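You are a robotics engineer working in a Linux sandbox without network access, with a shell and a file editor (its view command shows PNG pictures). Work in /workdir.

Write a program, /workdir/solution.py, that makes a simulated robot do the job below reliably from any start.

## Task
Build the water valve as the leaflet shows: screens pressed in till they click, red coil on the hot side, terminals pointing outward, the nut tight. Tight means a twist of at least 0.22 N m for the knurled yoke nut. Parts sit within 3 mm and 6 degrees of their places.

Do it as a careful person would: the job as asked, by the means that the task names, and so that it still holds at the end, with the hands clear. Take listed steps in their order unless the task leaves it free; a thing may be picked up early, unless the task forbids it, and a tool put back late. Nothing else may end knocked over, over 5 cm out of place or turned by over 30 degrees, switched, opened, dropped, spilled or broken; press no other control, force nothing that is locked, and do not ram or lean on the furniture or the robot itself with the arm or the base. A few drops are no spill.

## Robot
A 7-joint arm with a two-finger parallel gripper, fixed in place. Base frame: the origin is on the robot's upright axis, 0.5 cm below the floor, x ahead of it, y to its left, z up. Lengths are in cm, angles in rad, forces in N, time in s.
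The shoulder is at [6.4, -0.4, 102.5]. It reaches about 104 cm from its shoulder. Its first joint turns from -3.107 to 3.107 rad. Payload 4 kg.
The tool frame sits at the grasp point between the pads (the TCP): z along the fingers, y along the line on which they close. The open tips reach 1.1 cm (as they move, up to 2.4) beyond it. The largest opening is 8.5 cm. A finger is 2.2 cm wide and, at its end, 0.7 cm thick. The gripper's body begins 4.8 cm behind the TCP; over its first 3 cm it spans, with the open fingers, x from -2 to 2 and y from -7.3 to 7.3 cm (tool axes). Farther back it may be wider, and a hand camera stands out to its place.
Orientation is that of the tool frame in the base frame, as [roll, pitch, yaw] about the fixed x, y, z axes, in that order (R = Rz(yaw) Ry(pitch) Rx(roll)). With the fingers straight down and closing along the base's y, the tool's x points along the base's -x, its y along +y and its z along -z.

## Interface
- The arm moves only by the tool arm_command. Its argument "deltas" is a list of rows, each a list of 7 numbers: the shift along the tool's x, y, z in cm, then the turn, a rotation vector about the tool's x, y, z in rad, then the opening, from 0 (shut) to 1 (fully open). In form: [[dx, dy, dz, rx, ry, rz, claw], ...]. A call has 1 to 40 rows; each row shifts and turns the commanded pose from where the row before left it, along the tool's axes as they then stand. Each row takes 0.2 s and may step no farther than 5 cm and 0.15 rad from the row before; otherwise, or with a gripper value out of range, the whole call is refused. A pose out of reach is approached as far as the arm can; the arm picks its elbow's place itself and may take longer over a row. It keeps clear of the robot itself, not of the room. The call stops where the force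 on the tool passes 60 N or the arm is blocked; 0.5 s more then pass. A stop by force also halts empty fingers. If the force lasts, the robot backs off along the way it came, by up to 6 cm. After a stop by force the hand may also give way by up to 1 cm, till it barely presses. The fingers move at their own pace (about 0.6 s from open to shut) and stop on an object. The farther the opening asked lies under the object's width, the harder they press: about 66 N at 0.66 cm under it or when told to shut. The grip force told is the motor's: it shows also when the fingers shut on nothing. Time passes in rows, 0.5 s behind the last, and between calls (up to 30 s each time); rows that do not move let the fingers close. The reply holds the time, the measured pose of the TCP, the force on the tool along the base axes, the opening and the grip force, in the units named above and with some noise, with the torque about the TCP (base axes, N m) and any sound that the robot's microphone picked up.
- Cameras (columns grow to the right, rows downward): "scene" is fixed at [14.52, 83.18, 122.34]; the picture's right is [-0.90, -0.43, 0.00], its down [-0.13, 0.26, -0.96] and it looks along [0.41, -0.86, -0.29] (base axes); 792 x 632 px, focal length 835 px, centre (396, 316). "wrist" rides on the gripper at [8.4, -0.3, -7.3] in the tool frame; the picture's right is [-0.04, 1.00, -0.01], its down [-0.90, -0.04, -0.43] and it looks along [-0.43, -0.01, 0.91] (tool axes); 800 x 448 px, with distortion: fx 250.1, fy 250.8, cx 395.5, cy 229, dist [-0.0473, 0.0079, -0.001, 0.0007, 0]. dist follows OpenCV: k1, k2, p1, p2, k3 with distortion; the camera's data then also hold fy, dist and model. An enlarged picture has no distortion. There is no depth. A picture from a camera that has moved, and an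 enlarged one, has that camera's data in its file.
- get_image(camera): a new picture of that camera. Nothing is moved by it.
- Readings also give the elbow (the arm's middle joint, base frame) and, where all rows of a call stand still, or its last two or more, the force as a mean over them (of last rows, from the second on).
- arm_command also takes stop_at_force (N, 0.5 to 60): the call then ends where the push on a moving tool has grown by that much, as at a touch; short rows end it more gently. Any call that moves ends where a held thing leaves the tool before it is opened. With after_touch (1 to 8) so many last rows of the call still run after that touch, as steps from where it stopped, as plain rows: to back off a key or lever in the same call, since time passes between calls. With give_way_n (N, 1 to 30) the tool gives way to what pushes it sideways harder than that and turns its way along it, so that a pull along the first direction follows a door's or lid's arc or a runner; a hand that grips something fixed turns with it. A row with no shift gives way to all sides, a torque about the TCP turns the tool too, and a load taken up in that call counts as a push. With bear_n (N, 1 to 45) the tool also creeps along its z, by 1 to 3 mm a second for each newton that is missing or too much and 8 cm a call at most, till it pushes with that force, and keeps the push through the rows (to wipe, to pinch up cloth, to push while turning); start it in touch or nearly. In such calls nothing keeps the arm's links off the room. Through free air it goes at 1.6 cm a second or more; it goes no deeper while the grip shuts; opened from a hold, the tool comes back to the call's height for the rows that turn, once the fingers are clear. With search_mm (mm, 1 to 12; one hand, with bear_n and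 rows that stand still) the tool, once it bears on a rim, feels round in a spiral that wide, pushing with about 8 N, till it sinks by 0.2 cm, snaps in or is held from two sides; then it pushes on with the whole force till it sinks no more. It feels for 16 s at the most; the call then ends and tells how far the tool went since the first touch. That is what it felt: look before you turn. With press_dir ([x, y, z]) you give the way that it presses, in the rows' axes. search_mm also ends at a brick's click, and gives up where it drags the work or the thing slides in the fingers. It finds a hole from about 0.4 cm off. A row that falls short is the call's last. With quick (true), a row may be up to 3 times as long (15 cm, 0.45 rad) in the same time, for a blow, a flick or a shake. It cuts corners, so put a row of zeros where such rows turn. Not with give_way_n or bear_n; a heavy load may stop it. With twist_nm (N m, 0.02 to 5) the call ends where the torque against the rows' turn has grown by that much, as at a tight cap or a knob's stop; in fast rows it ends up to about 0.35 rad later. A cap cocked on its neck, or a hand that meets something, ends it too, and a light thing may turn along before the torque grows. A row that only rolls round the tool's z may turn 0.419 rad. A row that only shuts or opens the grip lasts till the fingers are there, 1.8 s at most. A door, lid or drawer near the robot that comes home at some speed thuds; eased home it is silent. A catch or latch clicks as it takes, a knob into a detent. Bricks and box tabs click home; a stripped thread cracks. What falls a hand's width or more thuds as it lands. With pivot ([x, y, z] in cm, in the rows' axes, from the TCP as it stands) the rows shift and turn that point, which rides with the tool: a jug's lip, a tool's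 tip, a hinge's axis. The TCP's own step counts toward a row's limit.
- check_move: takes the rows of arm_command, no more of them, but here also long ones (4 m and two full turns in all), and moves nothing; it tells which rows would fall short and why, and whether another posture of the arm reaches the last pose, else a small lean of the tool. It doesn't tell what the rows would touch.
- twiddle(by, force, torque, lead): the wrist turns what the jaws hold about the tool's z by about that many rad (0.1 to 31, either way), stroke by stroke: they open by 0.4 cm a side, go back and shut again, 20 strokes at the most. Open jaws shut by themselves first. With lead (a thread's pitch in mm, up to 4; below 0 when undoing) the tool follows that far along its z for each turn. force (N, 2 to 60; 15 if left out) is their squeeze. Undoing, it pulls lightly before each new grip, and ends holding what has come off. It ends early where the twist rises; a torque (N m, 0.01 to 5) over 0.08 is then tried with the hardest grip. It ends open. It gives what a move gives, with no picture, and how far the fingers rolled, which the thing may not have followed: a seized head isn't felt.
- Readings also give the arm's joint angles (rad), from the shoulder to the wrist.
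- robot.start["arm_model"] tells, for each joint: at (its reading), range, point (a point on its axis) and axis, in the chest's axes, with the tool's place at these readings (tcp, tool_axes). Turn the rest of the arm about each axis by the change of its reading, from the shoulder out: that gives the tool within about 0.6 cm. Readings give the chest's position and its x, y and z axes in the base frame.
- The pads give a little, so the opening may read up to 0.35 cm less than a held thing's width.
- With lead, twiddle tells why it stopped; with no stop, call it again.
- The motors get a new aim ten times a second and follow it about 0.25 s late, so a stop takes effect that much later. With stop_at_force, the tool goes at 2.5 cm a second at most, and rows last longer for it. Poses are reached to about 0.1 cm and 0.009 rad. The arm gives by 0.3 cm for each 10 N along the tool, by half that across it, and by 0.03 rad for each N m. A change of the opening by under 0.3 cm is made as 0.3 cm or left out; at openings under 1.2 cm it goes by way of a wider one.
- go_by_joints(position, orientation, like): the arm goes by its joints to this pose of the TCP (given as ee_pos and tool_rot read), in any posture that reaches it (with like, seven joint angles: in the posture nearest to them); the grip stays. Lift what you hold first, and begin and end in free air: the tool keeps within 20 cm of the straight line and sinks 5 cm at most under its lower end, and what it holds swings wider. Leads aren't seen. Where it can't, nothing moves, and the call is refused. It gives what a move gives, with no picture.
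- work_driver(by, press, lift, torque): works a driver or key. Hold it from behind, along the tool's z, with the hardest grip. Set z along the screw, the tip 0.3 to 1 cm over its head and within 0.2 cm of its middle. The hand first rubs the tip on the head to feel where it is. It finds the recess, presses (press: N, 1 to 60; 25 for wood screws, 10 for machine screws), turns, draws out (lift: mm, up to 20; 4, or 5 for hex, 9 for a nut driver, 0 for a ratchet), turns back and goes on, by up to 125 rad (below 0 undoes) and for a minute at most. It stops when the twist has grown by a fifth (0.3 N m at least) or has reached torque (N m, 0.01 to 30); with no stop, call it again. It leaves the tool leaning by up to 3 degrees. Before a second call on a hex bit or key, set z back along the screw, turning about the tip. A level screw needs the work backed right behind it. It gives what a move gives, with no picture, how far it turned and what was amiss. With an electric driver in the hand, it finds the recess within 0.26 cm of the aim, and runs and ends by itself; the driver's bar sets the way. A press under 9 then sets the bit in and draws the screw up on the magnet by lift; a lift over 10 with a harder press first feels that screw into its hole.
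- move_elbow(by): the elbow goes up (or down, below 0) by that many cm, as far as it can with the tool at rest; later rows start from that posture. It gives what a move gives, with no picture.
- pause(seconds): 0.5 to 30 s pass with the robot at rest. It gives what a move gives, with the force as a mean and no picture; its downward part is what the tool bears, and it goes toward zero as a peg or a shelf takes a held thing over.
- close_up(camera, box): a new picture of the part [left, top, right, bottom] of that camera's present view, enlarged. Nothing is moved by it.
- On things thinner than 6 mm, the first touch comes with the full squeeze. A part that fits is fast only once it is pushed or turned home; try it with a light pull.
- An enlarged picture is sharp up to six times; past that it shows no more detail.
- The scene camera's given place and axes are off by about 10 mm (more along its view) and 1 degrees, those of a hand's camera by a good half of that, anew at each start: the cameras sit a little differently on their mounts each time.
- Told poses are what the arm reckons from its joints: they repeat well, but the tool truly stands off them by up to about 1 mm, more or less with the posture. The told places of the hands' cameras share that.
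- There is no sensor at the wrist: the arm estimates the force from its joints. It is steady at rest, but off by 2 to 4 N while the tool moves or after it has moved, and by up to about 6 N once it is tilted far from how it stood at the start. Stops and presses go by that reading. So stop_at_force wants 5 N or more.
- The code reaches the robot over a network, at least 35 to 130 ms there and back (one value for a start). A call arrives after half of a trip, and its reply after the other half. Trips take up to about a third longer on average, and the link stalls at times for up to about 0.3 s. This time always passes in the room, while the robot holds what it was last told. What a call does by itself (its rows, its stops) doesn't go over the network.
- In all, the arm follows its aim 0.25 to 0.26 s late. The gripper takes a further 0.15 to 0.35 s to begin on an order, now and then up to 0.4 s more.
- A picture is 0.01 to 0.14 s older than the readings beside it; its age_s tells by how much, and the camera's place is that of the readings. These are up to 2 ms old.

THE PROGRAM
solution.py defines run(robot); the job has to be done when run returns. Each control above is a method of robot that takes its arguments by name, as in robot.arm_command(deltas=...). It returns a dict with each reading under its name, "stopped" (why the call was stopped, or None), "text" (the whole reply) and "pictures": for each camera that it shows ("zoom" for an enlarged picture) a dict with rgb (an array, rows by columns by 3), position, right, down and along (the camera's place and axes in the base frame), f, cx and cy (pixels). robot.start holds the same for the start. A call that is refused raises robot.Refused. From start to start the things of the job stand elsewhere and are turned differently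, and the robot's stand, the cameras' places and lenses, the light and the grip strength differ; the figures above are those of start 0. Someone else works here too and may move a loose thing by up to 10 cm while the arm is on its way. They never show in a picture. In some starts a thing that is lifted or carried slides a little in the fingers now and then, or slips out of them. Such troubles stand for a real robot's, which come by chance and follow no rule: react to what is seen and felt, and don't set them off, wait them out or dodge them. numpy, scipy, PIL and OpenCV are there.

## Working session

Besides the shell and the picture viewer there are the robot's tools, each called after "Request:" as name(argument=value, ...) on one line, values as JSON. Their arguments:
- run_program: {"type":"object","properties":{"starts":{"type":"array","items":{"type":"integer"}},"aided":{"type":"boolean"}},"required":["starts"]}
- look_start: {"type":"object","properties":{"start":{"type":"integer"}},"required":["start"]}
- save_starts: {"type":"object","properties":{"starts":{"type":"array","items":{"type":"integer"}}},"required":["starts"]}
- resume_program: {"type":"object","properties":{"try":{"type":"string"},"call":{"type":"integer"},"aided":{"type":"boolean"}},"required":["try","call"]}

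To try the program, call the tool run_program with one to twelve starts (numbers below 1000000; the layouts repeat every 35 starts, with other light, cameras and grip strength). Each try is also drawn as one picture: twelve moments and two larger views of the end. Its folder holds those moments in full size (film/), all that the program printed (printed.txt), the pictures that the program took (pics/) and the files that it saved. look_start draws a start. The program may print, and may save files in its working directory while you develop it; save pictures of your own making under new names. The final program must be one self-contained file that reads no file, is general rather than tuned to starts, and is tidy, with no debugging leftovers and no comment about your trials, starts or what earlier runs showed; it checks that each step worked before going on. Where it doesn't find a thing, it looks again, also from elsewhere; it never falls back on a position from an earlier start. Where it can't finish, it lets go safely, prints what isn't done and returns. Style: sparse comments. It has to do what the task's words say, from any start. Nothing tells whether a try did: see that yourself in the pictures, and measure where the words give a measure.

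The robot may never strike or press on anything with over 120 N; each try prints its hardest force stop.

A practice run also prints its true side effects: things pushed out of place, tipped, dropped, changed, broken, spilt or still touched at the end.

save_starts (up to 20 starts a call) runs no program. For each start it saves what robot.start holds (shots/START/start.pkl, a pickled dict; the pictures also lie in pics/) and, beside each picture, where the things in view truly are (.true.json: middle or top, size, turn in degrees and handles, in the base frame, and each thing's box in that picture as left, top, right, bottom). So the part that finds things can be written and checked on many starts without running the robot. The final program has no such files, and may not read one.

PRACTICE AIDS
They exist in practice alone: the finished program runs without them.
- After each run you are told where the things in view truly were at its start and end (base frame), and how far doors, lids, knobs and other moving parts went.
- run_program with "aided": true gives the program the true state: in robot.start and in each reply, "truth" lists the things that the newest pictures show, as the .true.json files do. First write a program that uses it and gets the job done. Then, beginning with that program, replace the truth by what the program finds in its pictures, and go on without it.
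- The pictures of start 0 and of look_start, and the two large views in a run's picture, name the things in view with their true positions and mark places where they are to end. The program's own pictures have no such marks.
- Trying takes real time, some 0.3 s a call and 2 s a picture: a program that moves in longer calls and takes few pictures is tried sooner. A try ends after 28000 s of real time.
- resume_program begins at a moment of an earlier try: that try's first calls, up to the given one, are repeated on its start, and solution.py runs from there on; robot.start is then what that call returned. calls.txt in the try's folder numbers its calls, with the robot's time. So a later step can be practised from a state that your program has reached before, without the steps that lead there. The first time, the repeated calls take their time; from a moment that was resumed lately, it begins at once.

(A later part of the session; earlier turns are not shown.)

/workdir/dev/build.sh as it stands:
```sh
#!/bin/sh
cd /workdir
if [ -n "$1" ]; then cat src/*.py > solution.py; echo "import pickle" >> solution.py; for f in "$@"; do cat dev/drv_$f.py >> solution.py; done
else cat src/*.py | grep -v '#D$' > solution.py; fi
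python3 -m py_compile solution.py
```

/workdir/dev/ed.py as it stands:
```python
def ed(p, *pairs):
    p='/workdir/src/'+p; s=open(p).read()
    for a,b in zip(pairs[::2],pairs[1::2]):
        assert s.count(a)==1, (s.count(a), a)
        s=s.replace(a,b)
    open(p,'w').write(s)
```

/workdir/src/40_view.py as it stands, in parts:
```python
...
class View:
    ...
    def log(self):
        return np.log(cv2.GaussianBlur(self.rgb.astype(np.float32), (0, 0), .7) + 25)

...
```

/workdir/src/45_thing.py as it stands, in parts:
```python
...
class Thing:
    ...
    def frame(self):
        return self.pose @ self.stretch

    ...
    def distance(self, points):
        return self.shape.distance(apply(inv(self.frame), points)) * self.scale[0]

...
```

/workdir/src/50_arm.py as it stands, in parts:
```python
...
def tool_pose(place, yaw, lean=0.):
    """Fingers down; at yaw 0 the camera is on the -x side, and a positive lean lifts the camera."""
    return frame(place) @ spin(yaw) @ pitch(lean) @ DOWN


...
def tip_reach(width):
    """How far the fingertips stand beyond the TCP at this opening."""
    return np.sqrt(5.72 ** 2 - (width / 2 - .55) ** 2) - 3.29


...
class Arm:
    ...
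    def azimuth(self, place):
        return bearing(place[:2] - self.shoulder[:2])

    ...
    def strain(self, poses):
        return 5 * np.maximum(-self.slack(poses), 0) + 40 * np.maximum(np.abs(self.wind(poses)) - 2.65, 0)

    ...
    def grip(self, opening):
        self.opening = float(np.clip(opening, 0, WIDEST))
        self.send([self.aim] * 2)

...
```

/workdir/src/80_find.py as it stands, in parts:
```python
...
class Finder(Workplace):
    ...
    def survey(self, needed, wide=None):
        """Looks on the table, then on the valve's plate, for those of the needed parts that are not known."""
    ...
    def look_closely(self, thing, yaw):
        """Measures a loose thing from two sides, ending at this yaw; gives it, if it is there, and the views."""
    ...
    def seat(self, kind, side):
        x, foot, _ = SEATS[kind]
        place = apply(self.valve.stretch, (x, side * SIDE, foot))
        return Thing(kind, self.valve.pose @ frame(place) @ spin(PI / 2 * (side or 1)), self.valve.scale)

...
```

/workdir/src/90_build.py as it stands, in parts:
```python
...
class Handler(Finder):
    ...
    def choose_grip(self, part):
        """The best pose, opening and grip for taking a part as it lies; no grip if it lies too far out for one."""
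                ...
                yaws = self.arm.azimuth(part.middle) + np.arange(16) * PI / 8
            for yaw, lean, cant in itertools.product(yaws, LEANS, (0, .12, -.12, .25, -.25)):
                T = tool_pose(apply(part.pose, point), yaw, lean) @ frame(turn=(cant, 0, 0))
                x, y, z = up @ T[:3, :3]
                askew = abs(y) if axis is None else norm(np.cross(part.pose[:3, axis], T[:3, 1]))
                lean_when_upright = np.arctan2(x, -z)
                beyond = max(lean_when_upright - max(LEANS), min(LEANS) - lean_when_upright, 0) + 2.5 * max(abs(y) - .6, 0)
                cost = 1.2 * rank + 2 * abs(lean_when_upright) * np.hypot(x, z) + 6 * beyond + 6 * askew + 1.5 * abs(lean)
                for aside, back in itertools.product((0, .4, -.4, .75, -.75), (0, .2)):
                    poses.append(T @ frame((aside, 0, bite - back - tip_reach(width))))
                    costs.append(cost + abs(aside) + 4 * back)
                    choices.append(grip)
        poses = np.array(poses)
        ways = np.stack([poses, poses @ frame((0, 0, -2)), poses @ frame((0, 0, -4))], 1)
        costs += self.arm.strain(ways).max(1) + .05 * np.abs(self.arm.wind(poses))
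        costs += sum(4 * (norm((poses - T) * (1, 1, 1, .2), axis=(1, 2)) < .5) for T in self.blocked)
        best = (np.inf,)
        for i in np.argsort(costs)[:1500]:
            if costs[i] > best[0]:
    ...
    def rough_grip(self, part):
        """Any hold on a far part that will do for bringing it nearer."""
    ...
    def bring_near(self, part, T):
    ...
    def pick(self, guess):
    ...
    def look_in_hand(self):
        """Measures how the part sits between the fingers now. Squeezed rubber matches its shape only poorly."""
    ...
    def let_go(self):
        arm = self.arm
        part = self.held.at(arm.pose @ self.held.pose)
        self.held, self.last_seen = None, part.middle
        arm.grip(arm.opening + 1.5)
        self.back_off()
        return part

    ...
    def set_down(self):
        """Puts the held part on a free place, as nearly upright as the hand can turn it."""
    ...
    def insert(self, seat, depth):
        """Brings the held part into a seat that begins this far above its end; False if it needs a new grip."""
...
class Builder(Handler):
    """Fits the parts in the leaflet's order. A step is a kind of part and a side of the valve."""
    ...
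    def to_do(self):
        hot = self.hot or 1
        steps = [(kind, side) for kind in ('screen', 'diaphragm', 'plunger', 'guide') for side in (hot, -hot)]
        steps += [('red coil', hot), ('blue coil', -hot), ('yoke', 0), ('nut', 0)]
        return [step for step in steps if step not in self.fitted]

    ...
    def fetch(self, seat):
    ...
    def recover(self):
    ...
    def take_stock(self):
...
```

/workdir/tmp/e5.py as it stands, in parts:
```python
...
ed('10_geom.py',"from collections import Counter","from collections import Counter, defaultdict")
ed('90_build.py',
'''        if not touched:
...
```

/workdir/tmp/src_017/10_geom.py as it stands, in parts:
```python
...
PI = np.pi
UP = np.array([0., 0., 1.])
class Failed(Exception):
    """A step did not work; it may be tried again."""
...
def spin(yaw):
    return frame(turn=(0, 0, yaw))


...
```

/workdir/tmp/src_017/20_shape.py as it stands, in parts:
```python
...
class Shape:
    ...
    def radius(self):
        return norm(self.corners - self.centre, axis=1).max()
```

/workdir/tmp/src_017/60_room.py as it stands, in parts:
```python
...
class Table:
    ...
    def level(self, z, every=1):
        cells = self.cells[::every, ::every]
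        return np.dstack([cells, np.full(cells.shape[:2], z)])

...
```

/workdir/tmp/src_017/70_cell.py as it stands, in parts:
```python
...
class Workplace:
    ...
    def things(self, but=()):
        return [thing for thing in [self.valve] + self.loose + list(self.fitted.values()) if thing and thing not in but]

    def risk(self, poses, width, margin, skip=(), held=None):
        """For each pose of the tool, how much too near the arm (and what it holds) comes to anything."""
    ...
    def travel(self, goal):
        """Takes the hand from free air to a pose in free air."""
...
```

```bash
cd /workdir && python3 - <<'E'
import sys; sys.path.insert(0,'dev')
from ed import ed
ed('90_build.py',
'''                for aside, back in itertools.product((0, .4, -.4, .75, -.75), (0, .2)):
                    poses.append(T @ frame((aside, 0, bite - back - tip_reach(width))))
''','''                deeper = .8 * max(abs(lean) - .3, 0) * (axis is None and up[2] > .96)
                for aside, back in itertools.product((0, .4, -.4, .75, -.75), (0, .2)):
                    poses.append(T @ frame((aside, 0, bite + deeper - back - tip_reach(width))))
''')
E
cat > dev/drv_far.py <<'E'
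def _far(self):
    self.take_stock(); arm = self.arm
    rng = np.random.default_rng(int(self.table.z * 1000))
    def farthest(kind):
        self.survey([k for k, _ in self.to_do()] if self.mislaid else [k for k, _ in self.to_do() if k == kind]); self.mislaid = False
        parts = [t for t in self.loose if t.kind == kind]
        if not parts: raise Failed('not found')
        return max(parts, key=lambda t: self.radius(t.middle))
    for _ in range(3):
        try:
            log('===== FAR DIAPHRAGM'); self.robot.tag = 'diaphragm'
            self.pick(farthest('diaphragm')); self.look_in_hand(); self.set_down(); break
        except Failed as f:
            log('MISHAP', f); self.recover()
    for kind in rng.permutation(['guide', 'diaphragm', 'yoke', 'screen', 'nut', 'red coil'])[:3]:
        kind = str(kind); seat = self.seat(kind, 1 if kind not in ('yoke', 'nut') else 0)
        try:
            log('===== FAR', kind); self.robot.tag = kind
            self.fetch(seat)
            places, room = self.table.level(self.table.z, 5).reshape(-1, 3), self.table.bare[::5, ::5].ravel()
            ok = (np.abs(self.radius(places) - 83) < 3) & (room > 4)
            ok &= np.min([t.distance(places) for t in self.things()], 0) > 5
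            places, room = places[ok], room[ok]
            if not len(places):
                log('no far place'); self.set_down(); return
            roll = rng.choice([-.8, .8])
            poses = np.array([tool_pose(p + 5.5 * UP, arm.azimuth(p) - PI, .6) @ spin(roll) @ frame(turn=(.4 * roll, 0, 0)) for p in places])
            cost = arm.strain(poses) + 20 * self.risk(poses, 5, 2.) - .3 * np.minimum(room, 12)
            log('far cost', cost.min())
            if cost.min() > 5:
                log('no far place'); self.set_down(); return
            self.travel(poses[cost.argmin()])
            self.let_go()
        except Failed as f:
            log('MISHAP (setup)', f); self.recover()
        for _ in range(4):
            try:
                guess = farthest(kind)
                part, _ = self.look_closely(guess, arm.azimuth(guess.middle) - PI)
                if not part: raise Failed('gone')
                self.choose_grip(part)
                T, arm.opening, _ = self.rough_grip(part)
                self.bring_near(part, T)
                self.pick(self.loose[-1])
                self.set_down()
                log('RECOVERED', kind); break
            except Failed as f:
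                log('MISHAP', f); self.recover()
Builder.build = _far
E
dev/build.sh log far main
```

```text
(no output)
```

Request:
run_program(starts=[8,1058,43,29,22,19,9,34], aided=true)

```text
start 8: the program ran to its end; ended at 252 s after 145 calls; force stops 0; side effects: none; picture: runs/025_start8/film.png
truly, at the start (base frame, cm): diaphragm middle [46.2, 39.1, 74.6], turned 97.0 degrees; plunger middle [64.5, 21.6, 75.6], turned 108.0 degrees; plunger guide middle [43.1, 10.1, 76.5], turned -167.0 degrees; red coil middle [54.3, -4.6, 75.5], turned -178.0 degrees; diaphragm middle [92.1, 18.3, 74.6], turned -91.0 degrees; plunger middle [68.0, 18.5, 75.6], turned -65.0 degrees; plunger guide middle [52.3, 25.3, 76.5], turned 10.0 degrees; blue coil middle [56.9, 22.7, 75.1], turned 149.0 degrees; coil yoke middle [58.9, -29.7, 74.4], turned -75.0 degrees; inlet screen middle [46.7, -0.5, 74.8], turned 56.0 degrees; inlet screen middle [57.1, 16.5, 74.8], turned 57.0 degrees; knurled yoke nut middle [51.8, -13.7, 75.0], turned 179.0 degrees
truly, at the end (base frame, cm): diaphragm middle [46.2, 39.1, 74.6], turned 97.0 degrees; plunger middle [64.5, 21.6, 75.6], turned 108.0 degrees; plunger guide middle [43.1, 10.1, 76.5], turned -167.0 degrees; red coil middle [54.3, -4.6, 75.5], turned -178.0 degrees; diaphragm middle [56.1, 36.0, 74.6], turned -106.0 degrees; plunger middle [68.0, 18.5, 75.6], turned -65.0 degrees; plunger guide middle [52.3, 25.3, 76.5], turned 10.0 degrees; blue coil middle [56.9, 22.7, 75.1], turned 149.0 degrees; coil yoke middle [58.9, -29.7, 74.4], turned -75.0 degrees; inlet screen middle [46.2, -26.1, 74.8], turned 22.0 degrees; inlet screen middle [57.1, 16.5, 74.8], turned 57.0 degrees; knurled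 yoke nut middle [51.8, -13.7, 75.0], turned 179.0 degrees

start 1058: the program ran to its end; ended at 256 s after 146 calls; force stops 0; side effects: none; picture: runs/025_start1058/film.png
truly, at the start (base frame, cm): diaphragm middle [46.2, 39.1, 74.6], turned 97.0 degrees; plunger middle [64.5, 21.6, 75.6], turned 108.0 degrees; plunger guide middle [43.1, 10.1, 76.5], turned -167.0 degrees; red coil middle [54.3, -4.6, 75.5], turned -178.0 degrees; diaphragm middle [92.1, 18.3, 74.6], turned -91.0 degrees; plunger middle [68.0, 18.5, 75.6], turned -65.0 degrees; plunger guide middle [52.3, 25.3, 76.5], turned 10.0 degrees; blue coil middle [56.9, 22.7, 75.1], turned 149.0 degrees; coil yoke middle [58.9, -29.7, 74.4], turned -75.0 degrees; inlet screen middle [46.7, -0.5, 74.8], turned 56.0 degrees; inlet screen middle [57.1, 16.5, 74.8], turned 57.0 degrees; knurled yoke nut middle [51.8, -13.7, 75.0], turned 179.0 degrees; plunger rack middle [66.3, 20.0, 74.5], turned -41.0 degrees
truly, at the end (base frame, cm): diaphragm middle [46.2, 39.1, 74.6], turned 97.0 degrees; plunger middle [64.5, 21.6, 75.6], turned 108.0 degrees; plunger guide middle [43.1, 10.1, 76.5], turned -167.0 degrees; red coil middle [45.2, -23.7, 75.1], turned 157.0 degrees; diaphragm middle [56.0, 34.1, 74.6], turned -114.0 degrees; plunger middle [68.0, 18.5, 75.6], turned -65.0 degrees; plunger guide middle [52.3, 25.3, 76.5], turned 10.0 degrees; blue coil middle [56.9, 22.7, 75.1], turned 149.0 degrees; coil yoke middle [58.9, -29.7, 74.4], turned -75.0 degrees; inlet screen middle [46.7, -0.5, 74.8], turned 56.0 degrees; inlet screen middle [57.1, 16.5, 74.8], turned 57.0 degrees; knurled yoke nut middle [51.8, -13.7, 75.0], turned 179.0 degrees

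start 43: the program ran to its end; ended at 242 s after 153 calls; force stops 0; side effects: none; picture: runs/025_start43/film.png
truly, at the start (base frame, cm): diaphragm middle [46.2, 39.1, 74.6], turned 97.0 degrees; plunger middle [64.5, 21.6, 75.6], turned 108.0 degrees; plunger guide middle [43.1, 10.1, 76.5], turned -167.0 degrees; red coil middle [54.3, -4.6, 75.5], turned -178.0 degrees; diaphragm middle [92.1, 18.3, 74.6], turned -91.0 degrees; plunger middle [68.0, 18.5, 75.6], turned -65.0 degrees; plunger guide middle [52.3, 25.3, 76.5], turned 10.0 degrees; blue coil middle [56.9, 22.7, 75.1], turned 149.0 degrees; coil yoke middle [58.9, -29.7, 74.4], turned -75.0 degrees; inlet screen middle [46.7, -0.5, 74.8], turned 56.0 degrees; inlet screen middle [57.1, 16.5, 74.8], turned 57.0 degrees; knurled yoke nut middle [51.8, -13.7, 75.0], turned 179.0 degrees; valve leaflet middle [81.8, -10.3, 88.0], turned -94.0 degrees
truly, at the end (base frame, cm): diaphragm middle [46.2, 39.1, 74.6], turned 97.0 degrees; plunger middle [64.5, 21.6, 75.6], turned 108.0 degrees; plunger guide middle [43.1, 10.1, 76.5], turned -167.0 degrees; red coil middle [54.3, -4.6, 75.5], turned -178.0 degrees; diaphragm middle [56.2, 33.9, 74.6], turned -134.0 degrees; plunger middle [68.0, 18.5, 75.6], turned -65.0 degrees; plunger guide middle [52.3, 25.3, 76.5], turned 10.0 degrees; blue coil middle [56.9, 22.7, 75.1], turned 149.0 degrees; coil yoke middle [50.1, -34.0, 74.4], turned -90.0 degrees; inlet screen middle [46.7, -0.5, 74.8], turned 56.0 degrees; inlet screen middle [57.1, 16.5, 74.8], turned 57.0 degrees; knurled yoke nut middle [51.8, -13.7, 75.0], turned 179.0 degrees

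start 29: the program ran to its end; ended at 910 s after 546 calls; force stops 0; side effects: none; picture: runs/025_start29/film.png
truly, at the start (base frame, cm): diaphragm middle [89.0, -25.2, 75.5], turned -148.0 degrees; plunger middle [70.8, -32.6, 76.4], turned 6.0 degrees; plunger guide middle [47.4, -22.3, 77.3], turned 152.0 degrees; red coil middle [34.1, -35.1, 76.0], turned 125.0 degrees; diaphragm middle [62.9, -23.1, 75.5], turned -109.0 degrees; plunger middle [66.5, -32.7, 76.4], turned 116.0 degrees; plunger guide middle [40.3, -33.2, 77.3], turned -20.0 degrees; blue coil middle [66.7, -42.1, 76.0], turned -106.0 degrees; coil yoke middle [37.5, -67.0, 75.3], turned -27.0 degrees; inlet screen middle [74.6, -23.6, 75.7], turned 79.0 degrees; inlet screen middle [39.9, -49.9, 75.7], turned -83.0 degrees; knurled yoke nut middle [43.9, -27.1, 75.9], turned -129.0 degrees; plunger rack middle [68.6, -32.6, 75.4], turned -178.0 degrees
truly, at the end (base frame, cm): diaphragm middle [64.2, -12.1, 75.5], turned -145.0 degrees; plunger middle [70.8, -32.6, 76.4], turned 6.0 degrees; plunger guide middle [47.4, -22.3, 77.3], turned 152.0 degrees; red coil middle [30.5, -38.7, 76.0], turned -45.0 degrees; diaphragm middle [62.9, -23.1, 75.5], turned -109.0 degrees; plunger middle [66.5, -32.7, 76.4], turned 116.0 degrees; plunger guide middle [9.9, -46.7, 75.7], turned -157.0 degrees; blue coil middle [66.7, -42.1, 76.0], turned -106.0 degrees; coil yoke middle [28.1, -52.2, 75.3], turned -68.0 degrees; inlet screen middle [74.6, -23.6, 75.7], turned 79.0 degrees; inlet screen middle [39.9, -49.9, 75.7], turned -83.0 degrees; knurled yoke nut middle [43.9, -27.1, 75.9], turned -129.0 degrees; lid middle [24.6, -78.4, 87.0], turned 80.0 degrees

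start 22: the program ran to its end; ended at 1079 s after 652 calls; force stops 0; side effects: none; picture: runs/025_start22/film.png
truly, at the start (base frame, cm): diaphragm middle [40.6, 33.0, 82.5], turned -118.0 degrees; plunger middle [52.0, 33.5, 83.5], turned 104.0 degrees; plunger guide middle [48.5, 15.0, 84.4], turned -74.0 degrees; red coil middle [73.5, 45.6, 83.0], turned -27.0 degrees; diaphragm middle [77.6, 27.1, 82.5], turned -42.0 degrees; plunger middle [53.0, 29.0, 83.5], turned 16.0 degrees; plunger guide middle [64.5, 27.9, 84.4], turned 180.0 degrees; blue coil middle [75.9, 14.3, 83.0], turned 155.0 degrees; coil yoke middle [49.6, -17.5, 82.3], turned 150.0 degrees; inlet screen middle [54.7, -9.1, 82.7], turned 18.0 degrees; inlet screen middle [57.0, 23.6, 82.7], turned -40.0 degrees; knurled yoke nut middle [48.5, -0.1, 82.9], turned 44.0 degrees
truly, at the end (base frame, cm): diaphragm middle [46.1, 14.9, 82.8], turned 52.0 degrees; plunger middle [52.0, 33.5, 83.5], turned 104.0 degrees; plunger guide middle [46.0, -27.9, 84.4], turned -149.0 degrees; red coil middle [57.2, 12.7, 83.2], turned 140.0 degrees; diaphragm middle [44.1, 37.9, 82.5], turned -45.0 degrees; plunger middle [53.0, 29.0, 83.5], turned 16.0 degrees; plunger guide middle [37.7, 26.2, 82.7], turned -91.0 degrees; blue coil middle [75.9, 14.3, 83.0], turned 155.0 degrees; coil yoke middle [49.6, -17.5, 82.3], turned 150.0 degrees; inlet screen middle [54.7, -9.1, 82.7], turned 18.0 degrees; inlet screen middle [57.0, 23.6, 82.7], turned -40.0 degrees; knurled yoke nut middle [48.5, -0.1, 82.9], turned 44.0 degrees; plunger rack middle [52.5, 31.3, 82.4], turned -77.0 degrees

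start 19: the program ran to its end; ended at 243 s after 144 calls; force stops 0; side effects: none; picture: runs/025_start19/film.png
truly, at the start (base frame, cm): diaphragm middle [59.9, 3.2, 72.6], turned -61.0 degrees; plunger middle [49.5, 37.4, 73.5], turned -57.0 degrees; plunger guide middle [52.8, 20.6, 74.4], turned -38.0 degrees; red coil middle [72.9, -12.9, 73.0], turned -164.0 degrees; diaphragm middle [63.5, 28.8, 72.6], turned -135.0 degrees; plunger middle [51.1, 33.0, 73.5], turned -122.0 degrees; plunger guide middle [63.8, 35.3, 74.4], turned -48.0 degrees; blue coil middle [74.0, 43.7, 73.0], turned 126.0 degrees; coil yoke middle [42.9, 19.7, 72.3], turned 173.0 degrees; inlet screen middle [47.7, 3.7, 72.7], turned -84.0 degrees; inlet screen middle [49.3, 26.0, 72.7], turned 109.0 degrees; knurled yoke nut middle [74.0, 22.6, 73.0], turned -175.0 degrees
truly, at the end (base frame, cm): diaphragm middle [59.9, 3.2, 72.6], turned -61.0 degrees; plunger middle [49.5, 37.4, 73.5], turned -57.0 degrees; plunger guide middle [49.9, -15.9, 74.4], turned -85.0 degrees; red coil middle [72.9, -12.9, 73.0], turned -164.0 degrees; diaphragm middle [54.2, -6.1, 72.6], turned 179.0 degrees; plunger middle [51.1, 33.0, 73.5], turned -122.0 degrees; plunger guide middle [63.8, 35.3, 74.4], turned -48.0 degrees; blue coil middle [74.0, 43.7, 73.0], turned 126.0 degrees; coil yoke middle [42.9, 19.7, 72.3], turned 173.0 degrees; inlet screen middle [47.7, 3.7, 72.7], turned -84.0 degrees; inlet screen middle [49.3, 26.0, 72.7], turned 109.0 degrees; knurled yoke nut middle [74.0, 22.6, 73.0], turned -175.0 degrees

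start 9: the program ran to its end; ended at 580 s after 328 calls; force stops 0; side effects: none; picture: runs/025_start9/film.png
truly, at the start (base frame, cm): diaphragm middle [72.3, 44.4, 76.0], turned 32.0 degrees; plunger middle [54.1, 39.4, 77.0], turned -164.0 degrees; plunger guide middle [46.8, 25.9, 77.9], turned -98.0 degrees; red coil middle [66.9, -3.8, 76.5], turned 99.0 degrees; diaphragm middle [78.4, 36.5, 76.0], turned 25.0 degrees; plunger middle [53.4, 34.8, 77.0], turned -8.0 degrees; plunger guide middle [42.6, 31.6, 77.9], turned 142.0 degrees; blue coil middle [52.5, 18.0, 76.5], turned -69.0 degrees; coil yoke middle [77.0, -5.6, 75.7], turned -74.0 degrees; inlet screen middle [72.6, 29.4, 76.2], turned -33.0 degrees; inlet screen middle [76.3, 16.6, 76.2], turned 173.0 degrees; knurled yoke nut middle [48.4, -4.1, 76.4], turned -175.0 degrees; lid middle [50.4, 51.5, 91.2], turned -34.0 degrees; plunger rack middle [53.7, 37.1, 75.9], turned -99.0 degrees; penetrating oil can middle [50.4, 51.5, 83.7], turned -34.0 degrees
truly, at the end (base frame, cm): diaphragm middle [50.1, 5.9, 76.0], turned 1.0 degrees; plunger middle [54.1, 39.4, 77.0], turned -164.0 degrees; plunger guide middle [50.1, -22.1, 77.9], turned -153.0 degrees; red coil middle [66.9, -3.8, 76.5], turned 99.0 degrees; diaphragm middle [56.1, -12.5, 76.3], turned -32.0 degrees; plunger middle [53.4, 34.8, 77.0], turned -8.0 degrees; plunger guide middle [42.6, 31.6, 77.9], turned 142.0 degrees; blue coil middle [52.5, 18.0, 76.5], turned -69.0 degrees; coil yoke middle [77.0, -5.6, 75.7], turned -74.0 degrees; inlet screen middle [72.6, 29.4, 76.2], turned -33.0 degrees; inlet screen middle [76.3, 16.6, 76.2], turned 173.0 degrees; knurled yoke nut middle [48.4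, -4.1, 76.4], turned -175.0 degrees; spray bottle middle [72.7, -28.2, 89.6], turned 152.0 degrees

start 34: the program ran to its end; ended at 871 s after 518 calls; force stops 0; side effects: none; picture: runs/025_start34/film.png
truly, at the start (base frame, cm): diaphragm middle [50.9, 11.6, 76.9], turned -131.0 degrees; plunger middle [70.7, 33.9, 77.9], turned 89.0 degrees; plunger guide middle [63.9, 28.5, 78.9], turned -136.0 degrees; red coil middle [46.3, -14.4, 77.4], turned -117.0 degrees; diaphragm middle [79.4, 34.5, 76.9], turned -159.0 degrees; plunger middle [68.8, 29.8, 77.9], turned -102.0 degrees; plunger guide middle [64.0, 18.9, 78.9], turned -78.0 degrees; blue coil middle [62.9, 33.6, 77.4], turned -36.0 degrees; coil yoke middle [57.8, -15.6, 76.6], turned -29.0 degrees; inlet screen middle [78.1, -14.0, 77.0], turned 154.0 degrees; inlet screen middle [61.9, -5.3, 77.0], turned 33.0 degrees; knurled yoke nut middle [49.6, 44.5, 77.3], turned -140.0 degrees; spray bottle middle [66.9, -33.8, 90.2], turned 12.0 degrees
truly, at the end (base frame, cm): diaphragm middle [50.9, 11.6, 76.9], turned -131.0 degrees; plunger middle [70.7, 33.9, 77.9], turned 89.0 degrees; plunger guide middle [50.0, 1.9, 78.9], turned -163.0 degrees; red coil middle [46.3, -14.4, 77.4], turned -117.0 degrees; diaphragm middle [54.0, 26.0, 76.9], turned -157.0 degrees; plunger middle [68.8, 29.8, 77.9], turned -102.0 degrees; plunger guide middle [60.7, -4.2, 77.2], turned 74.0 degrees; blue coil middle [62.9, 33.6, 77.4], turned -36.0 degrees; coil yoke middle [58.0, -16.1, 76.6], turned -45.0 degrees; inlet screen middle [78.1, -14.0, 77.0], turned 154.0 degrees; inlet screen middle [63.1, -5.9, 77.0], turned 29.0 degrees; knurled yoke nut middle [51.9, 38.0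, 77.4], turned -135.0 degrees; plunger rack middle [69.8, 31.9, 76.7], turned -114.0 degrees
```

```bash
cd /workdir; for d in runs/025_start*; do echo == $d; grep "^=====\|^MISHAP\|^ROUGH\|^RECOV\|^SET DOWN\|no far\|^grasp dia" $d/log.txt | sed 's/np.float64//' | cut -c1-100; done
```

```text
== runs/025_start1058
===== FAR DIAPHRAGM
grasp diaphragm 1.0 1.28 48.2
SET DOWN diaphragm0:0.00@[56.  34.  74.6] -3.15 [ 0.617 -0.617 -0.489] [ 0.346 -0.346  0.872]
===== FAR red coil
no far place
SET DOWN red coil0:0.00@[ 46. -24.  75.] -4.03 [-0.004  0.002 -1.   ] [ 0.924 -0.383 -0.004]
== runs/025_start19
===== FAR DIAPHRAGM
grasp diaphragm 0.91 1.28 21.9
SET DOWN diaphragm0:0.00@[54.  -6.  72.6] -3.74 [-0.006  0.    -1.   ] [ 1.     0.    -0.006]
===== FAR guide
no far place
SET DOWN guide0:0.00@[ 50.  -16.   74.3] -3.73 [ 0.     0.002 -1.   ] [ 0.    -1.    -0.002]
== runs/025_start22
===== FAR DIAPHRAGM
grasp diaphragm 0.9 1.25 9.3
SET DOWN diaphragm0:0.00@[46.  44.  82.6] -3.77 [ 0.145  0.145 -0.979] [0.692 0.692 0.205]
===== FAR guide
ROUGH GRIP guide97:0.78@[84.2 33.  82.7] (0, (0.45), 0, 0.2) 2.391014229061116 0.65
SET DOWN guide90:0.00@[44.  24.  82.9] 8.97 [ 0.301  0.117 -0.946] [0.874 0.363 0.323]
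MISHAP the guide is not where it was
ROUGH GRIP guide0:0.87@[48.6 15.  84.4] (0, (0.0), 0, 0) 2.286991869899516 0.0
SET DOWN guide0:0.00@[ 46.  -28.   84.3] -3.6 [ 0.005  0.002 -1.   ] [ 0.707 -0.707  0.002]
SET DOWN guide0:0.00@[ 46.  -28.   84.3] -4.26 [-0.003  0.003 -1.   ] [ 0.707 -0.707 -0.004]
RECOVERED guide
===== FAR red coil
ROUGH GRIP red coil0:0.86@[86.4 33.4 83.1] (0, (0.5), 0, 0) 5.329944043545272 0.5
SET DOWN red coil0:0.00@[48. 18. 83.] -3.49 [ 0.443 -0.185 -0.877] [ 0.81  -0.335  0.48 ]
MISHAP the fingers did not close on the red coil
ROUGH GRIP red coil90:0.77@[44.9 27.2 83.2] (0, (0.0), 0, 0) 3.101648973318987 0.0
SET DOWN red coil90:0.00@[48.  16.  83.2] 7.79 [ 0.    -0.002 -1.   ] [ 0.924  0.383 -0.001]
MISHAP the red coil is not where it was
ROUGH GRIP red coil90:0.77@[41.3 15.3 83.2] (0, (0.0), 0, 0) 5.780809786869512 0.0
SET DOWN red coil90:0.00@[50.  10.  83.2] 8.08 [-0.002 -0.003 -1.   ] [ 0.924  0.383 -0.003]
MISHAP the red coil is not where it was
ROUGH GRIP red coil90:0.73@[39.6 14.5 83.3] (0, (0.0), 0, 0) 5.253838643430399 0.0
SET DOWN red coil90:0.00@[50.  16.  83.2] 8.0 [-0.001 -0.002 -1.   ] [ 0.924  0.383 -0.001]
MISHAP the red coil is not where it was
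===== FAR diaphragm
grasp diaphragm 0.9 1.25 8.9
ROUGH GRIP diaphragm116:0.73@[75.9 60.1 82.6] (0, (0.7000000000000001), 0, 0.6) 2.502525942786172 1.
ROUGH GRIP diaphragm116:0.73@[75.9 60.1 82.6] (0, (0.7000000000000001), 0, 0.6) 2.502525942786172 1.
SET DOWN diaphragm90:0.00@[46.  20.  82.9] 8.49 [ 0.275 -0.218 -0.937] [ 0.396  0.913 -0.096]
MISHAP the diaphragm is not where it was
ROUGH GRIP diaphragm0:0.91@[46.  44.  82.6] (0, (0.0), 0, 0.2) 2.3274663371837057 0.2
SET DOWN diaphragm0:0.00@[44.  38.  82.6] -3.01 [-0.001 -0.003 -1.   ] [ 0.707  0.707 -0.003]
grasp diaphragm 0.9 1.25 9.2
SET DOWN diaphragm0:0.00@[44.  38.  82.6] -3.04 [ 0.002  0.002 -1.   ] [0.707 0.707 0.003]
RECOVERED diaphragm
== runs/025_start29
===== FAR DIAPHRAGM
grasp diaphragm 0.72 1.18 49.2
SET DOWN diaphragm6:0.00@[ 64.  -12.   75.7] -3.83 [ 0.317 -0.131 -0.94 ] [ 0.868 -0.36   0.343]
===== FAR yoke
MISHAP (setup) the fingers did not close on the yoke
ROUGH GRIP yoke0:0.87@[ 39.8 -58.1  75.3] (0, (0.0), 0, 0) 6.537077999591592 0.0
SET DOWN yoke6:0.00@[ 28.  -52.   75.7] -4.11 [-0.035  0.094 -0.995] [ 0.381 -0.919 -0.1  ]
SET DOWN yoke0:0.00@[ 28.  -52.   75.2] -4.32 [-0.001  0.003 -1.   ] [ 0.383 -0.924 -0.003]
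RECOVERED yoke
===== FAR red coil
ROUGH GRIP red coil0:0.86@[ 95.6 -20.1  75.9] (0, (0.65), 0, 0.2) 2.8339498078494763 0.8500000000000
SET DOWN red coil0:0.00@[ 54.  -16.   75.9] -2.93 [ 0.231  0.557 -0.798] [0.305 0.737 0.603]
MISHAP the red coil is not where it was
ROUGH GRIP red coil0:0.82@[ 53.8 -19.7  76. ] (0, (0.0), 0, 0) 5.359326180014482 0.0
SET DOWN red coil0:0.00@[ 30.  -38.   75.9] -3.86 [ 0.003  0.003 -1.   ] [ 0.383 -0.924 -0.002]
SET DOWN red coil0:0.00@[ 30.  -38.   75.9] -4.15 [ 0.579  0.579 -0.573] [0.405 0.405 0.819]
RECOVERED red coil
===== FAR guide
ROUGH GRIP guide97:0.84@[ 89.1 -14.7  75.7] (0, (0.4), 0, 0.2) 2.4536845893510666 0.7560933420849443
SET DOWN guide90:0.00@[ 54.  -16.   75.8] 8.74 [ 0.251 -0.122 -0.96 ] [ 0.888 -0.365  0.279]
MISHAP the guide is not where it was
ROUGH GRIP guide97:0.84@[ 52.  -12.3  75.7] (0, (0.0), 0, 0) 5.352102713921204 0.0
SET DOWN guide90:0.00@[ 16.  -50.   75.8] 8.56 [-0.124 -0.014 -0.992] [ 0.381 -0.924 -0.034]
MISHAP the guide is not where it was
ROUGH GRIP guide97:0.79@[ 12.4 -51.2  75.7] (0, (0.0), 0, 0) 5.2465452151152725 0.0
SET DOWN guide90:0.00@[ 10.  -60.   75.8] 8.0 [-0.106 -0.061 -0.992] [ 0.384 -0.923  0.016]
MISHAP the guide is not where it was
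ROUGH GRIP guide97:0.81@[  6.2 -62.1  75.7] (0, (0.0), 0, 0) 5.344794586329931 0.0
SET DOWN guide90:0.00@[ 14.  -54.   75.8] 7.79 [-0.076 -0.099 -0.992] [ 0.385 -0.921  0.063]
MISHAP the guide is not where it was
== runs/025_start34
===== FAR DIAPHRAGM
grasp diaphragm 0.88 1.25 15.1
SET DOWN diaphragm0:0.00@[54. 26. 77.] -3.94 [ 0.272  0.112 -0.956] [0.883 0.366 0.295]
===== FAR guide
ROUGH GRIP guide97:0.81@[ 87.8 -21.2  77.1] (0, (0.4), 0, 0.2) 2.811814203436342 0.6000000000000001
SET DOWN guide90:0.00@[52.  -2.  77.3] 8.4 [ 0.242 -0.13  -0.962] [ 0.89  -0.365  0.273]
MISHAP the guide is not where it was
ROUGH GRIP guide0:0.85@[63.9 28.6 79. ] (0, (0.0), 0, 0) 2.280556392331889 0.0
SET DOWN guide0:0.00@[50.   2.  78.8] -3.64 [ 0.004 -0.002 -1.   ] [1.    0.    0.004]
SET DOWN guide0:0.00@[50.   2.  78.8] -4.05 [ 0.001  0.    -1.   ] [ 1.    -0.     0.001]
RECOVERED guide
===== FAR yoke
ROUGH GRIP yoke0:0.82@[ 92.5 -17.8  76.8] (-0.25, (0.55), 0, 0) 7.146428527974741 0.8
SET DOWN yoke6:0.00@[ 58.  -16.   77.1] -3.47 [ 0.169 -0.408 -0.897] [ 0.343 -0.829  0.441]
SET DOWN yoke0:0.00@[ 58.  -16.   76.7] -4.19 [ 0. -0. -1.] [ 0.707 -0.707  0.   ]
RECOVERED yoke
===== FAR nut
ROUGH GRIP nut0:0.82@[84.  41.5 77.5] (0, (0.55), 0, 0) 2.8862410457385543 0.55
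SET DOWN nut0:0.00@[52.  38.  77.4] -3.46 [-0.003  0.523 -0.853] [0.001 0.853 0.523]
MISHAP the nut is not where it was
ROUGH GRIP nut180:0.79@[50.3 29.8 77.5] (0, (0.0), 0, 0) 2.881237018030304 0.0
SET DOWN nut120:0.00@[52. 40. 78.] 9.01 [ 0.611 -0.611 -0.503] [ 0.356 -0.356  0.864]
MISHAP the nut is not where it was
ROUGH GRIP nut180:0.80@[47.2 51.  77.5] (0, (0.0), 0, 0) 2.879585717972865 0.0
SET DOWN nut120:0.00@[52. 38. 78.] 8.78 [-0.606  0.611 -0.508] [-0.361  0.358  0.861]
SET DOWN nut90:0.00@[52.  38.  77.5] 8.0 [-0.354  0.354 -0.866] [ 0.612 -0.612 -0.5  ]
RECOVERED nut
== runs/025_start43
===== FAR DIAPHRAGM
grasp diaphragm 0.92 1.28 16.6
SET DOWN diaphragm0:0.00@[56.  34.  74.7] -3.17 [ 0.483 -0.483 -0.731] [ 0.517 -0.517  0.683]
===== FAR yoke
no far place
SET DOWN yoke0:0.00@[ 50.  -34.   74.4] -4.23 [ 0.    -0.002 -1.   ] [-0.    -1.     0.002]
== runs/025_start8
===== FAR DIAPHRAGM
grasp diaphragm 1.16 1.28 32.4
SET DOWN diaphragm0:0.00@[56.  36.  74.6] -3.15 [ 0.616 -0.616 -0.491] [ 0.347 -0.347  0.871]
===== FAR screen
no far place
SET DOWN screen0:0.00@[ 46.  -26.   74.7] -3.96 [-0.003 -0.001 -1.   ] [ 0.924  0.383 -0.003]
== runs/025_start9
===== FAR DIAPHRAGM
grasp diaphragm 0.88 1.27 18.8
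SET DOWN diaphragm6:0.00@[50.   6.  76.1] -3.45 [ 0.198 -0.    -0.98 ] [0.98  0.    0.198]
===== FAR diaphragm
grasp diaphragm 0.92 1.27 66.5
ROUGH GRIP diaphragm111:0.70@[ 97.  -18.8  76. ] (0, (0.7000000000000001), 0, 0.6) 2.457456879112253
ROUGH GRIP diaphragm111:0.70@[ 97.  -18.8  76. ] (0, (0.7000000000000001), 0, 0.6) 2.457456879112253
SET DOWN diaphragm90:0.00@[ 56.  -12.   76.3] 8.33 [-0.068 -0.233 -0.97 ] [ 0.998 -0.008 -0.068]
MISHAP the diaphragm slipped out of the fingers
ROUGH GRIP diaphragm0:0.91@[72.3 44.4 76. ] (0, (0.25), 0, 0.2) 2.3680042917382687 0.45
SET DOWN diaphragm6:0.00@[50.   6.  76.1] -3.42 [ 0.159  0.002 -0.987] [ 0.987 -0.     0.159]
grasp diaphragm 0.88 1.27 20.8
SET DOWN diaphragm0:0.00@[50.  6. 76.] -4.2 [ 0. -0. -1.] [ 1. -0.  0.]
RECOVERED diaphragm
===== FAR guide
no far place
SET DOWN guide0:0.00@[ 50.  -22.   77.8] -3.51 [ 0.002 -0.001 -1.   ] [ 0.924 -0.383  0.002]
```

```bash
cd /workdir && python3 - <<'E'
import sys; sys.path.insert(0,'dev')
from ed import ed
ed('90_build.py', "arm.grip(arm.opening + 1.5)", "arm.grip(max(arm.opening + 1.5, arm.width + .5))")
E
dev/build.sh log main; python3 -c "
import random
random.seed(5)
used=[1052,1054,1057,1058,1062,1066,1072,1078,1079,1084]
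print(sorted(u%35 for u in used))
print([(2100+k,k) for k in (0,5,6,10,13,14,18,20,24,26)])"
```

```text
[2, 4, 7, 8, 12, 16, 22, 28, 29, 34]
[(2100, 0), (2105, 5), (2106, 6), (2110, 10), (2113, 13), (2114, 14), (2118, 18), (2120, 20), (2124, 24), (2126, 26)]
```

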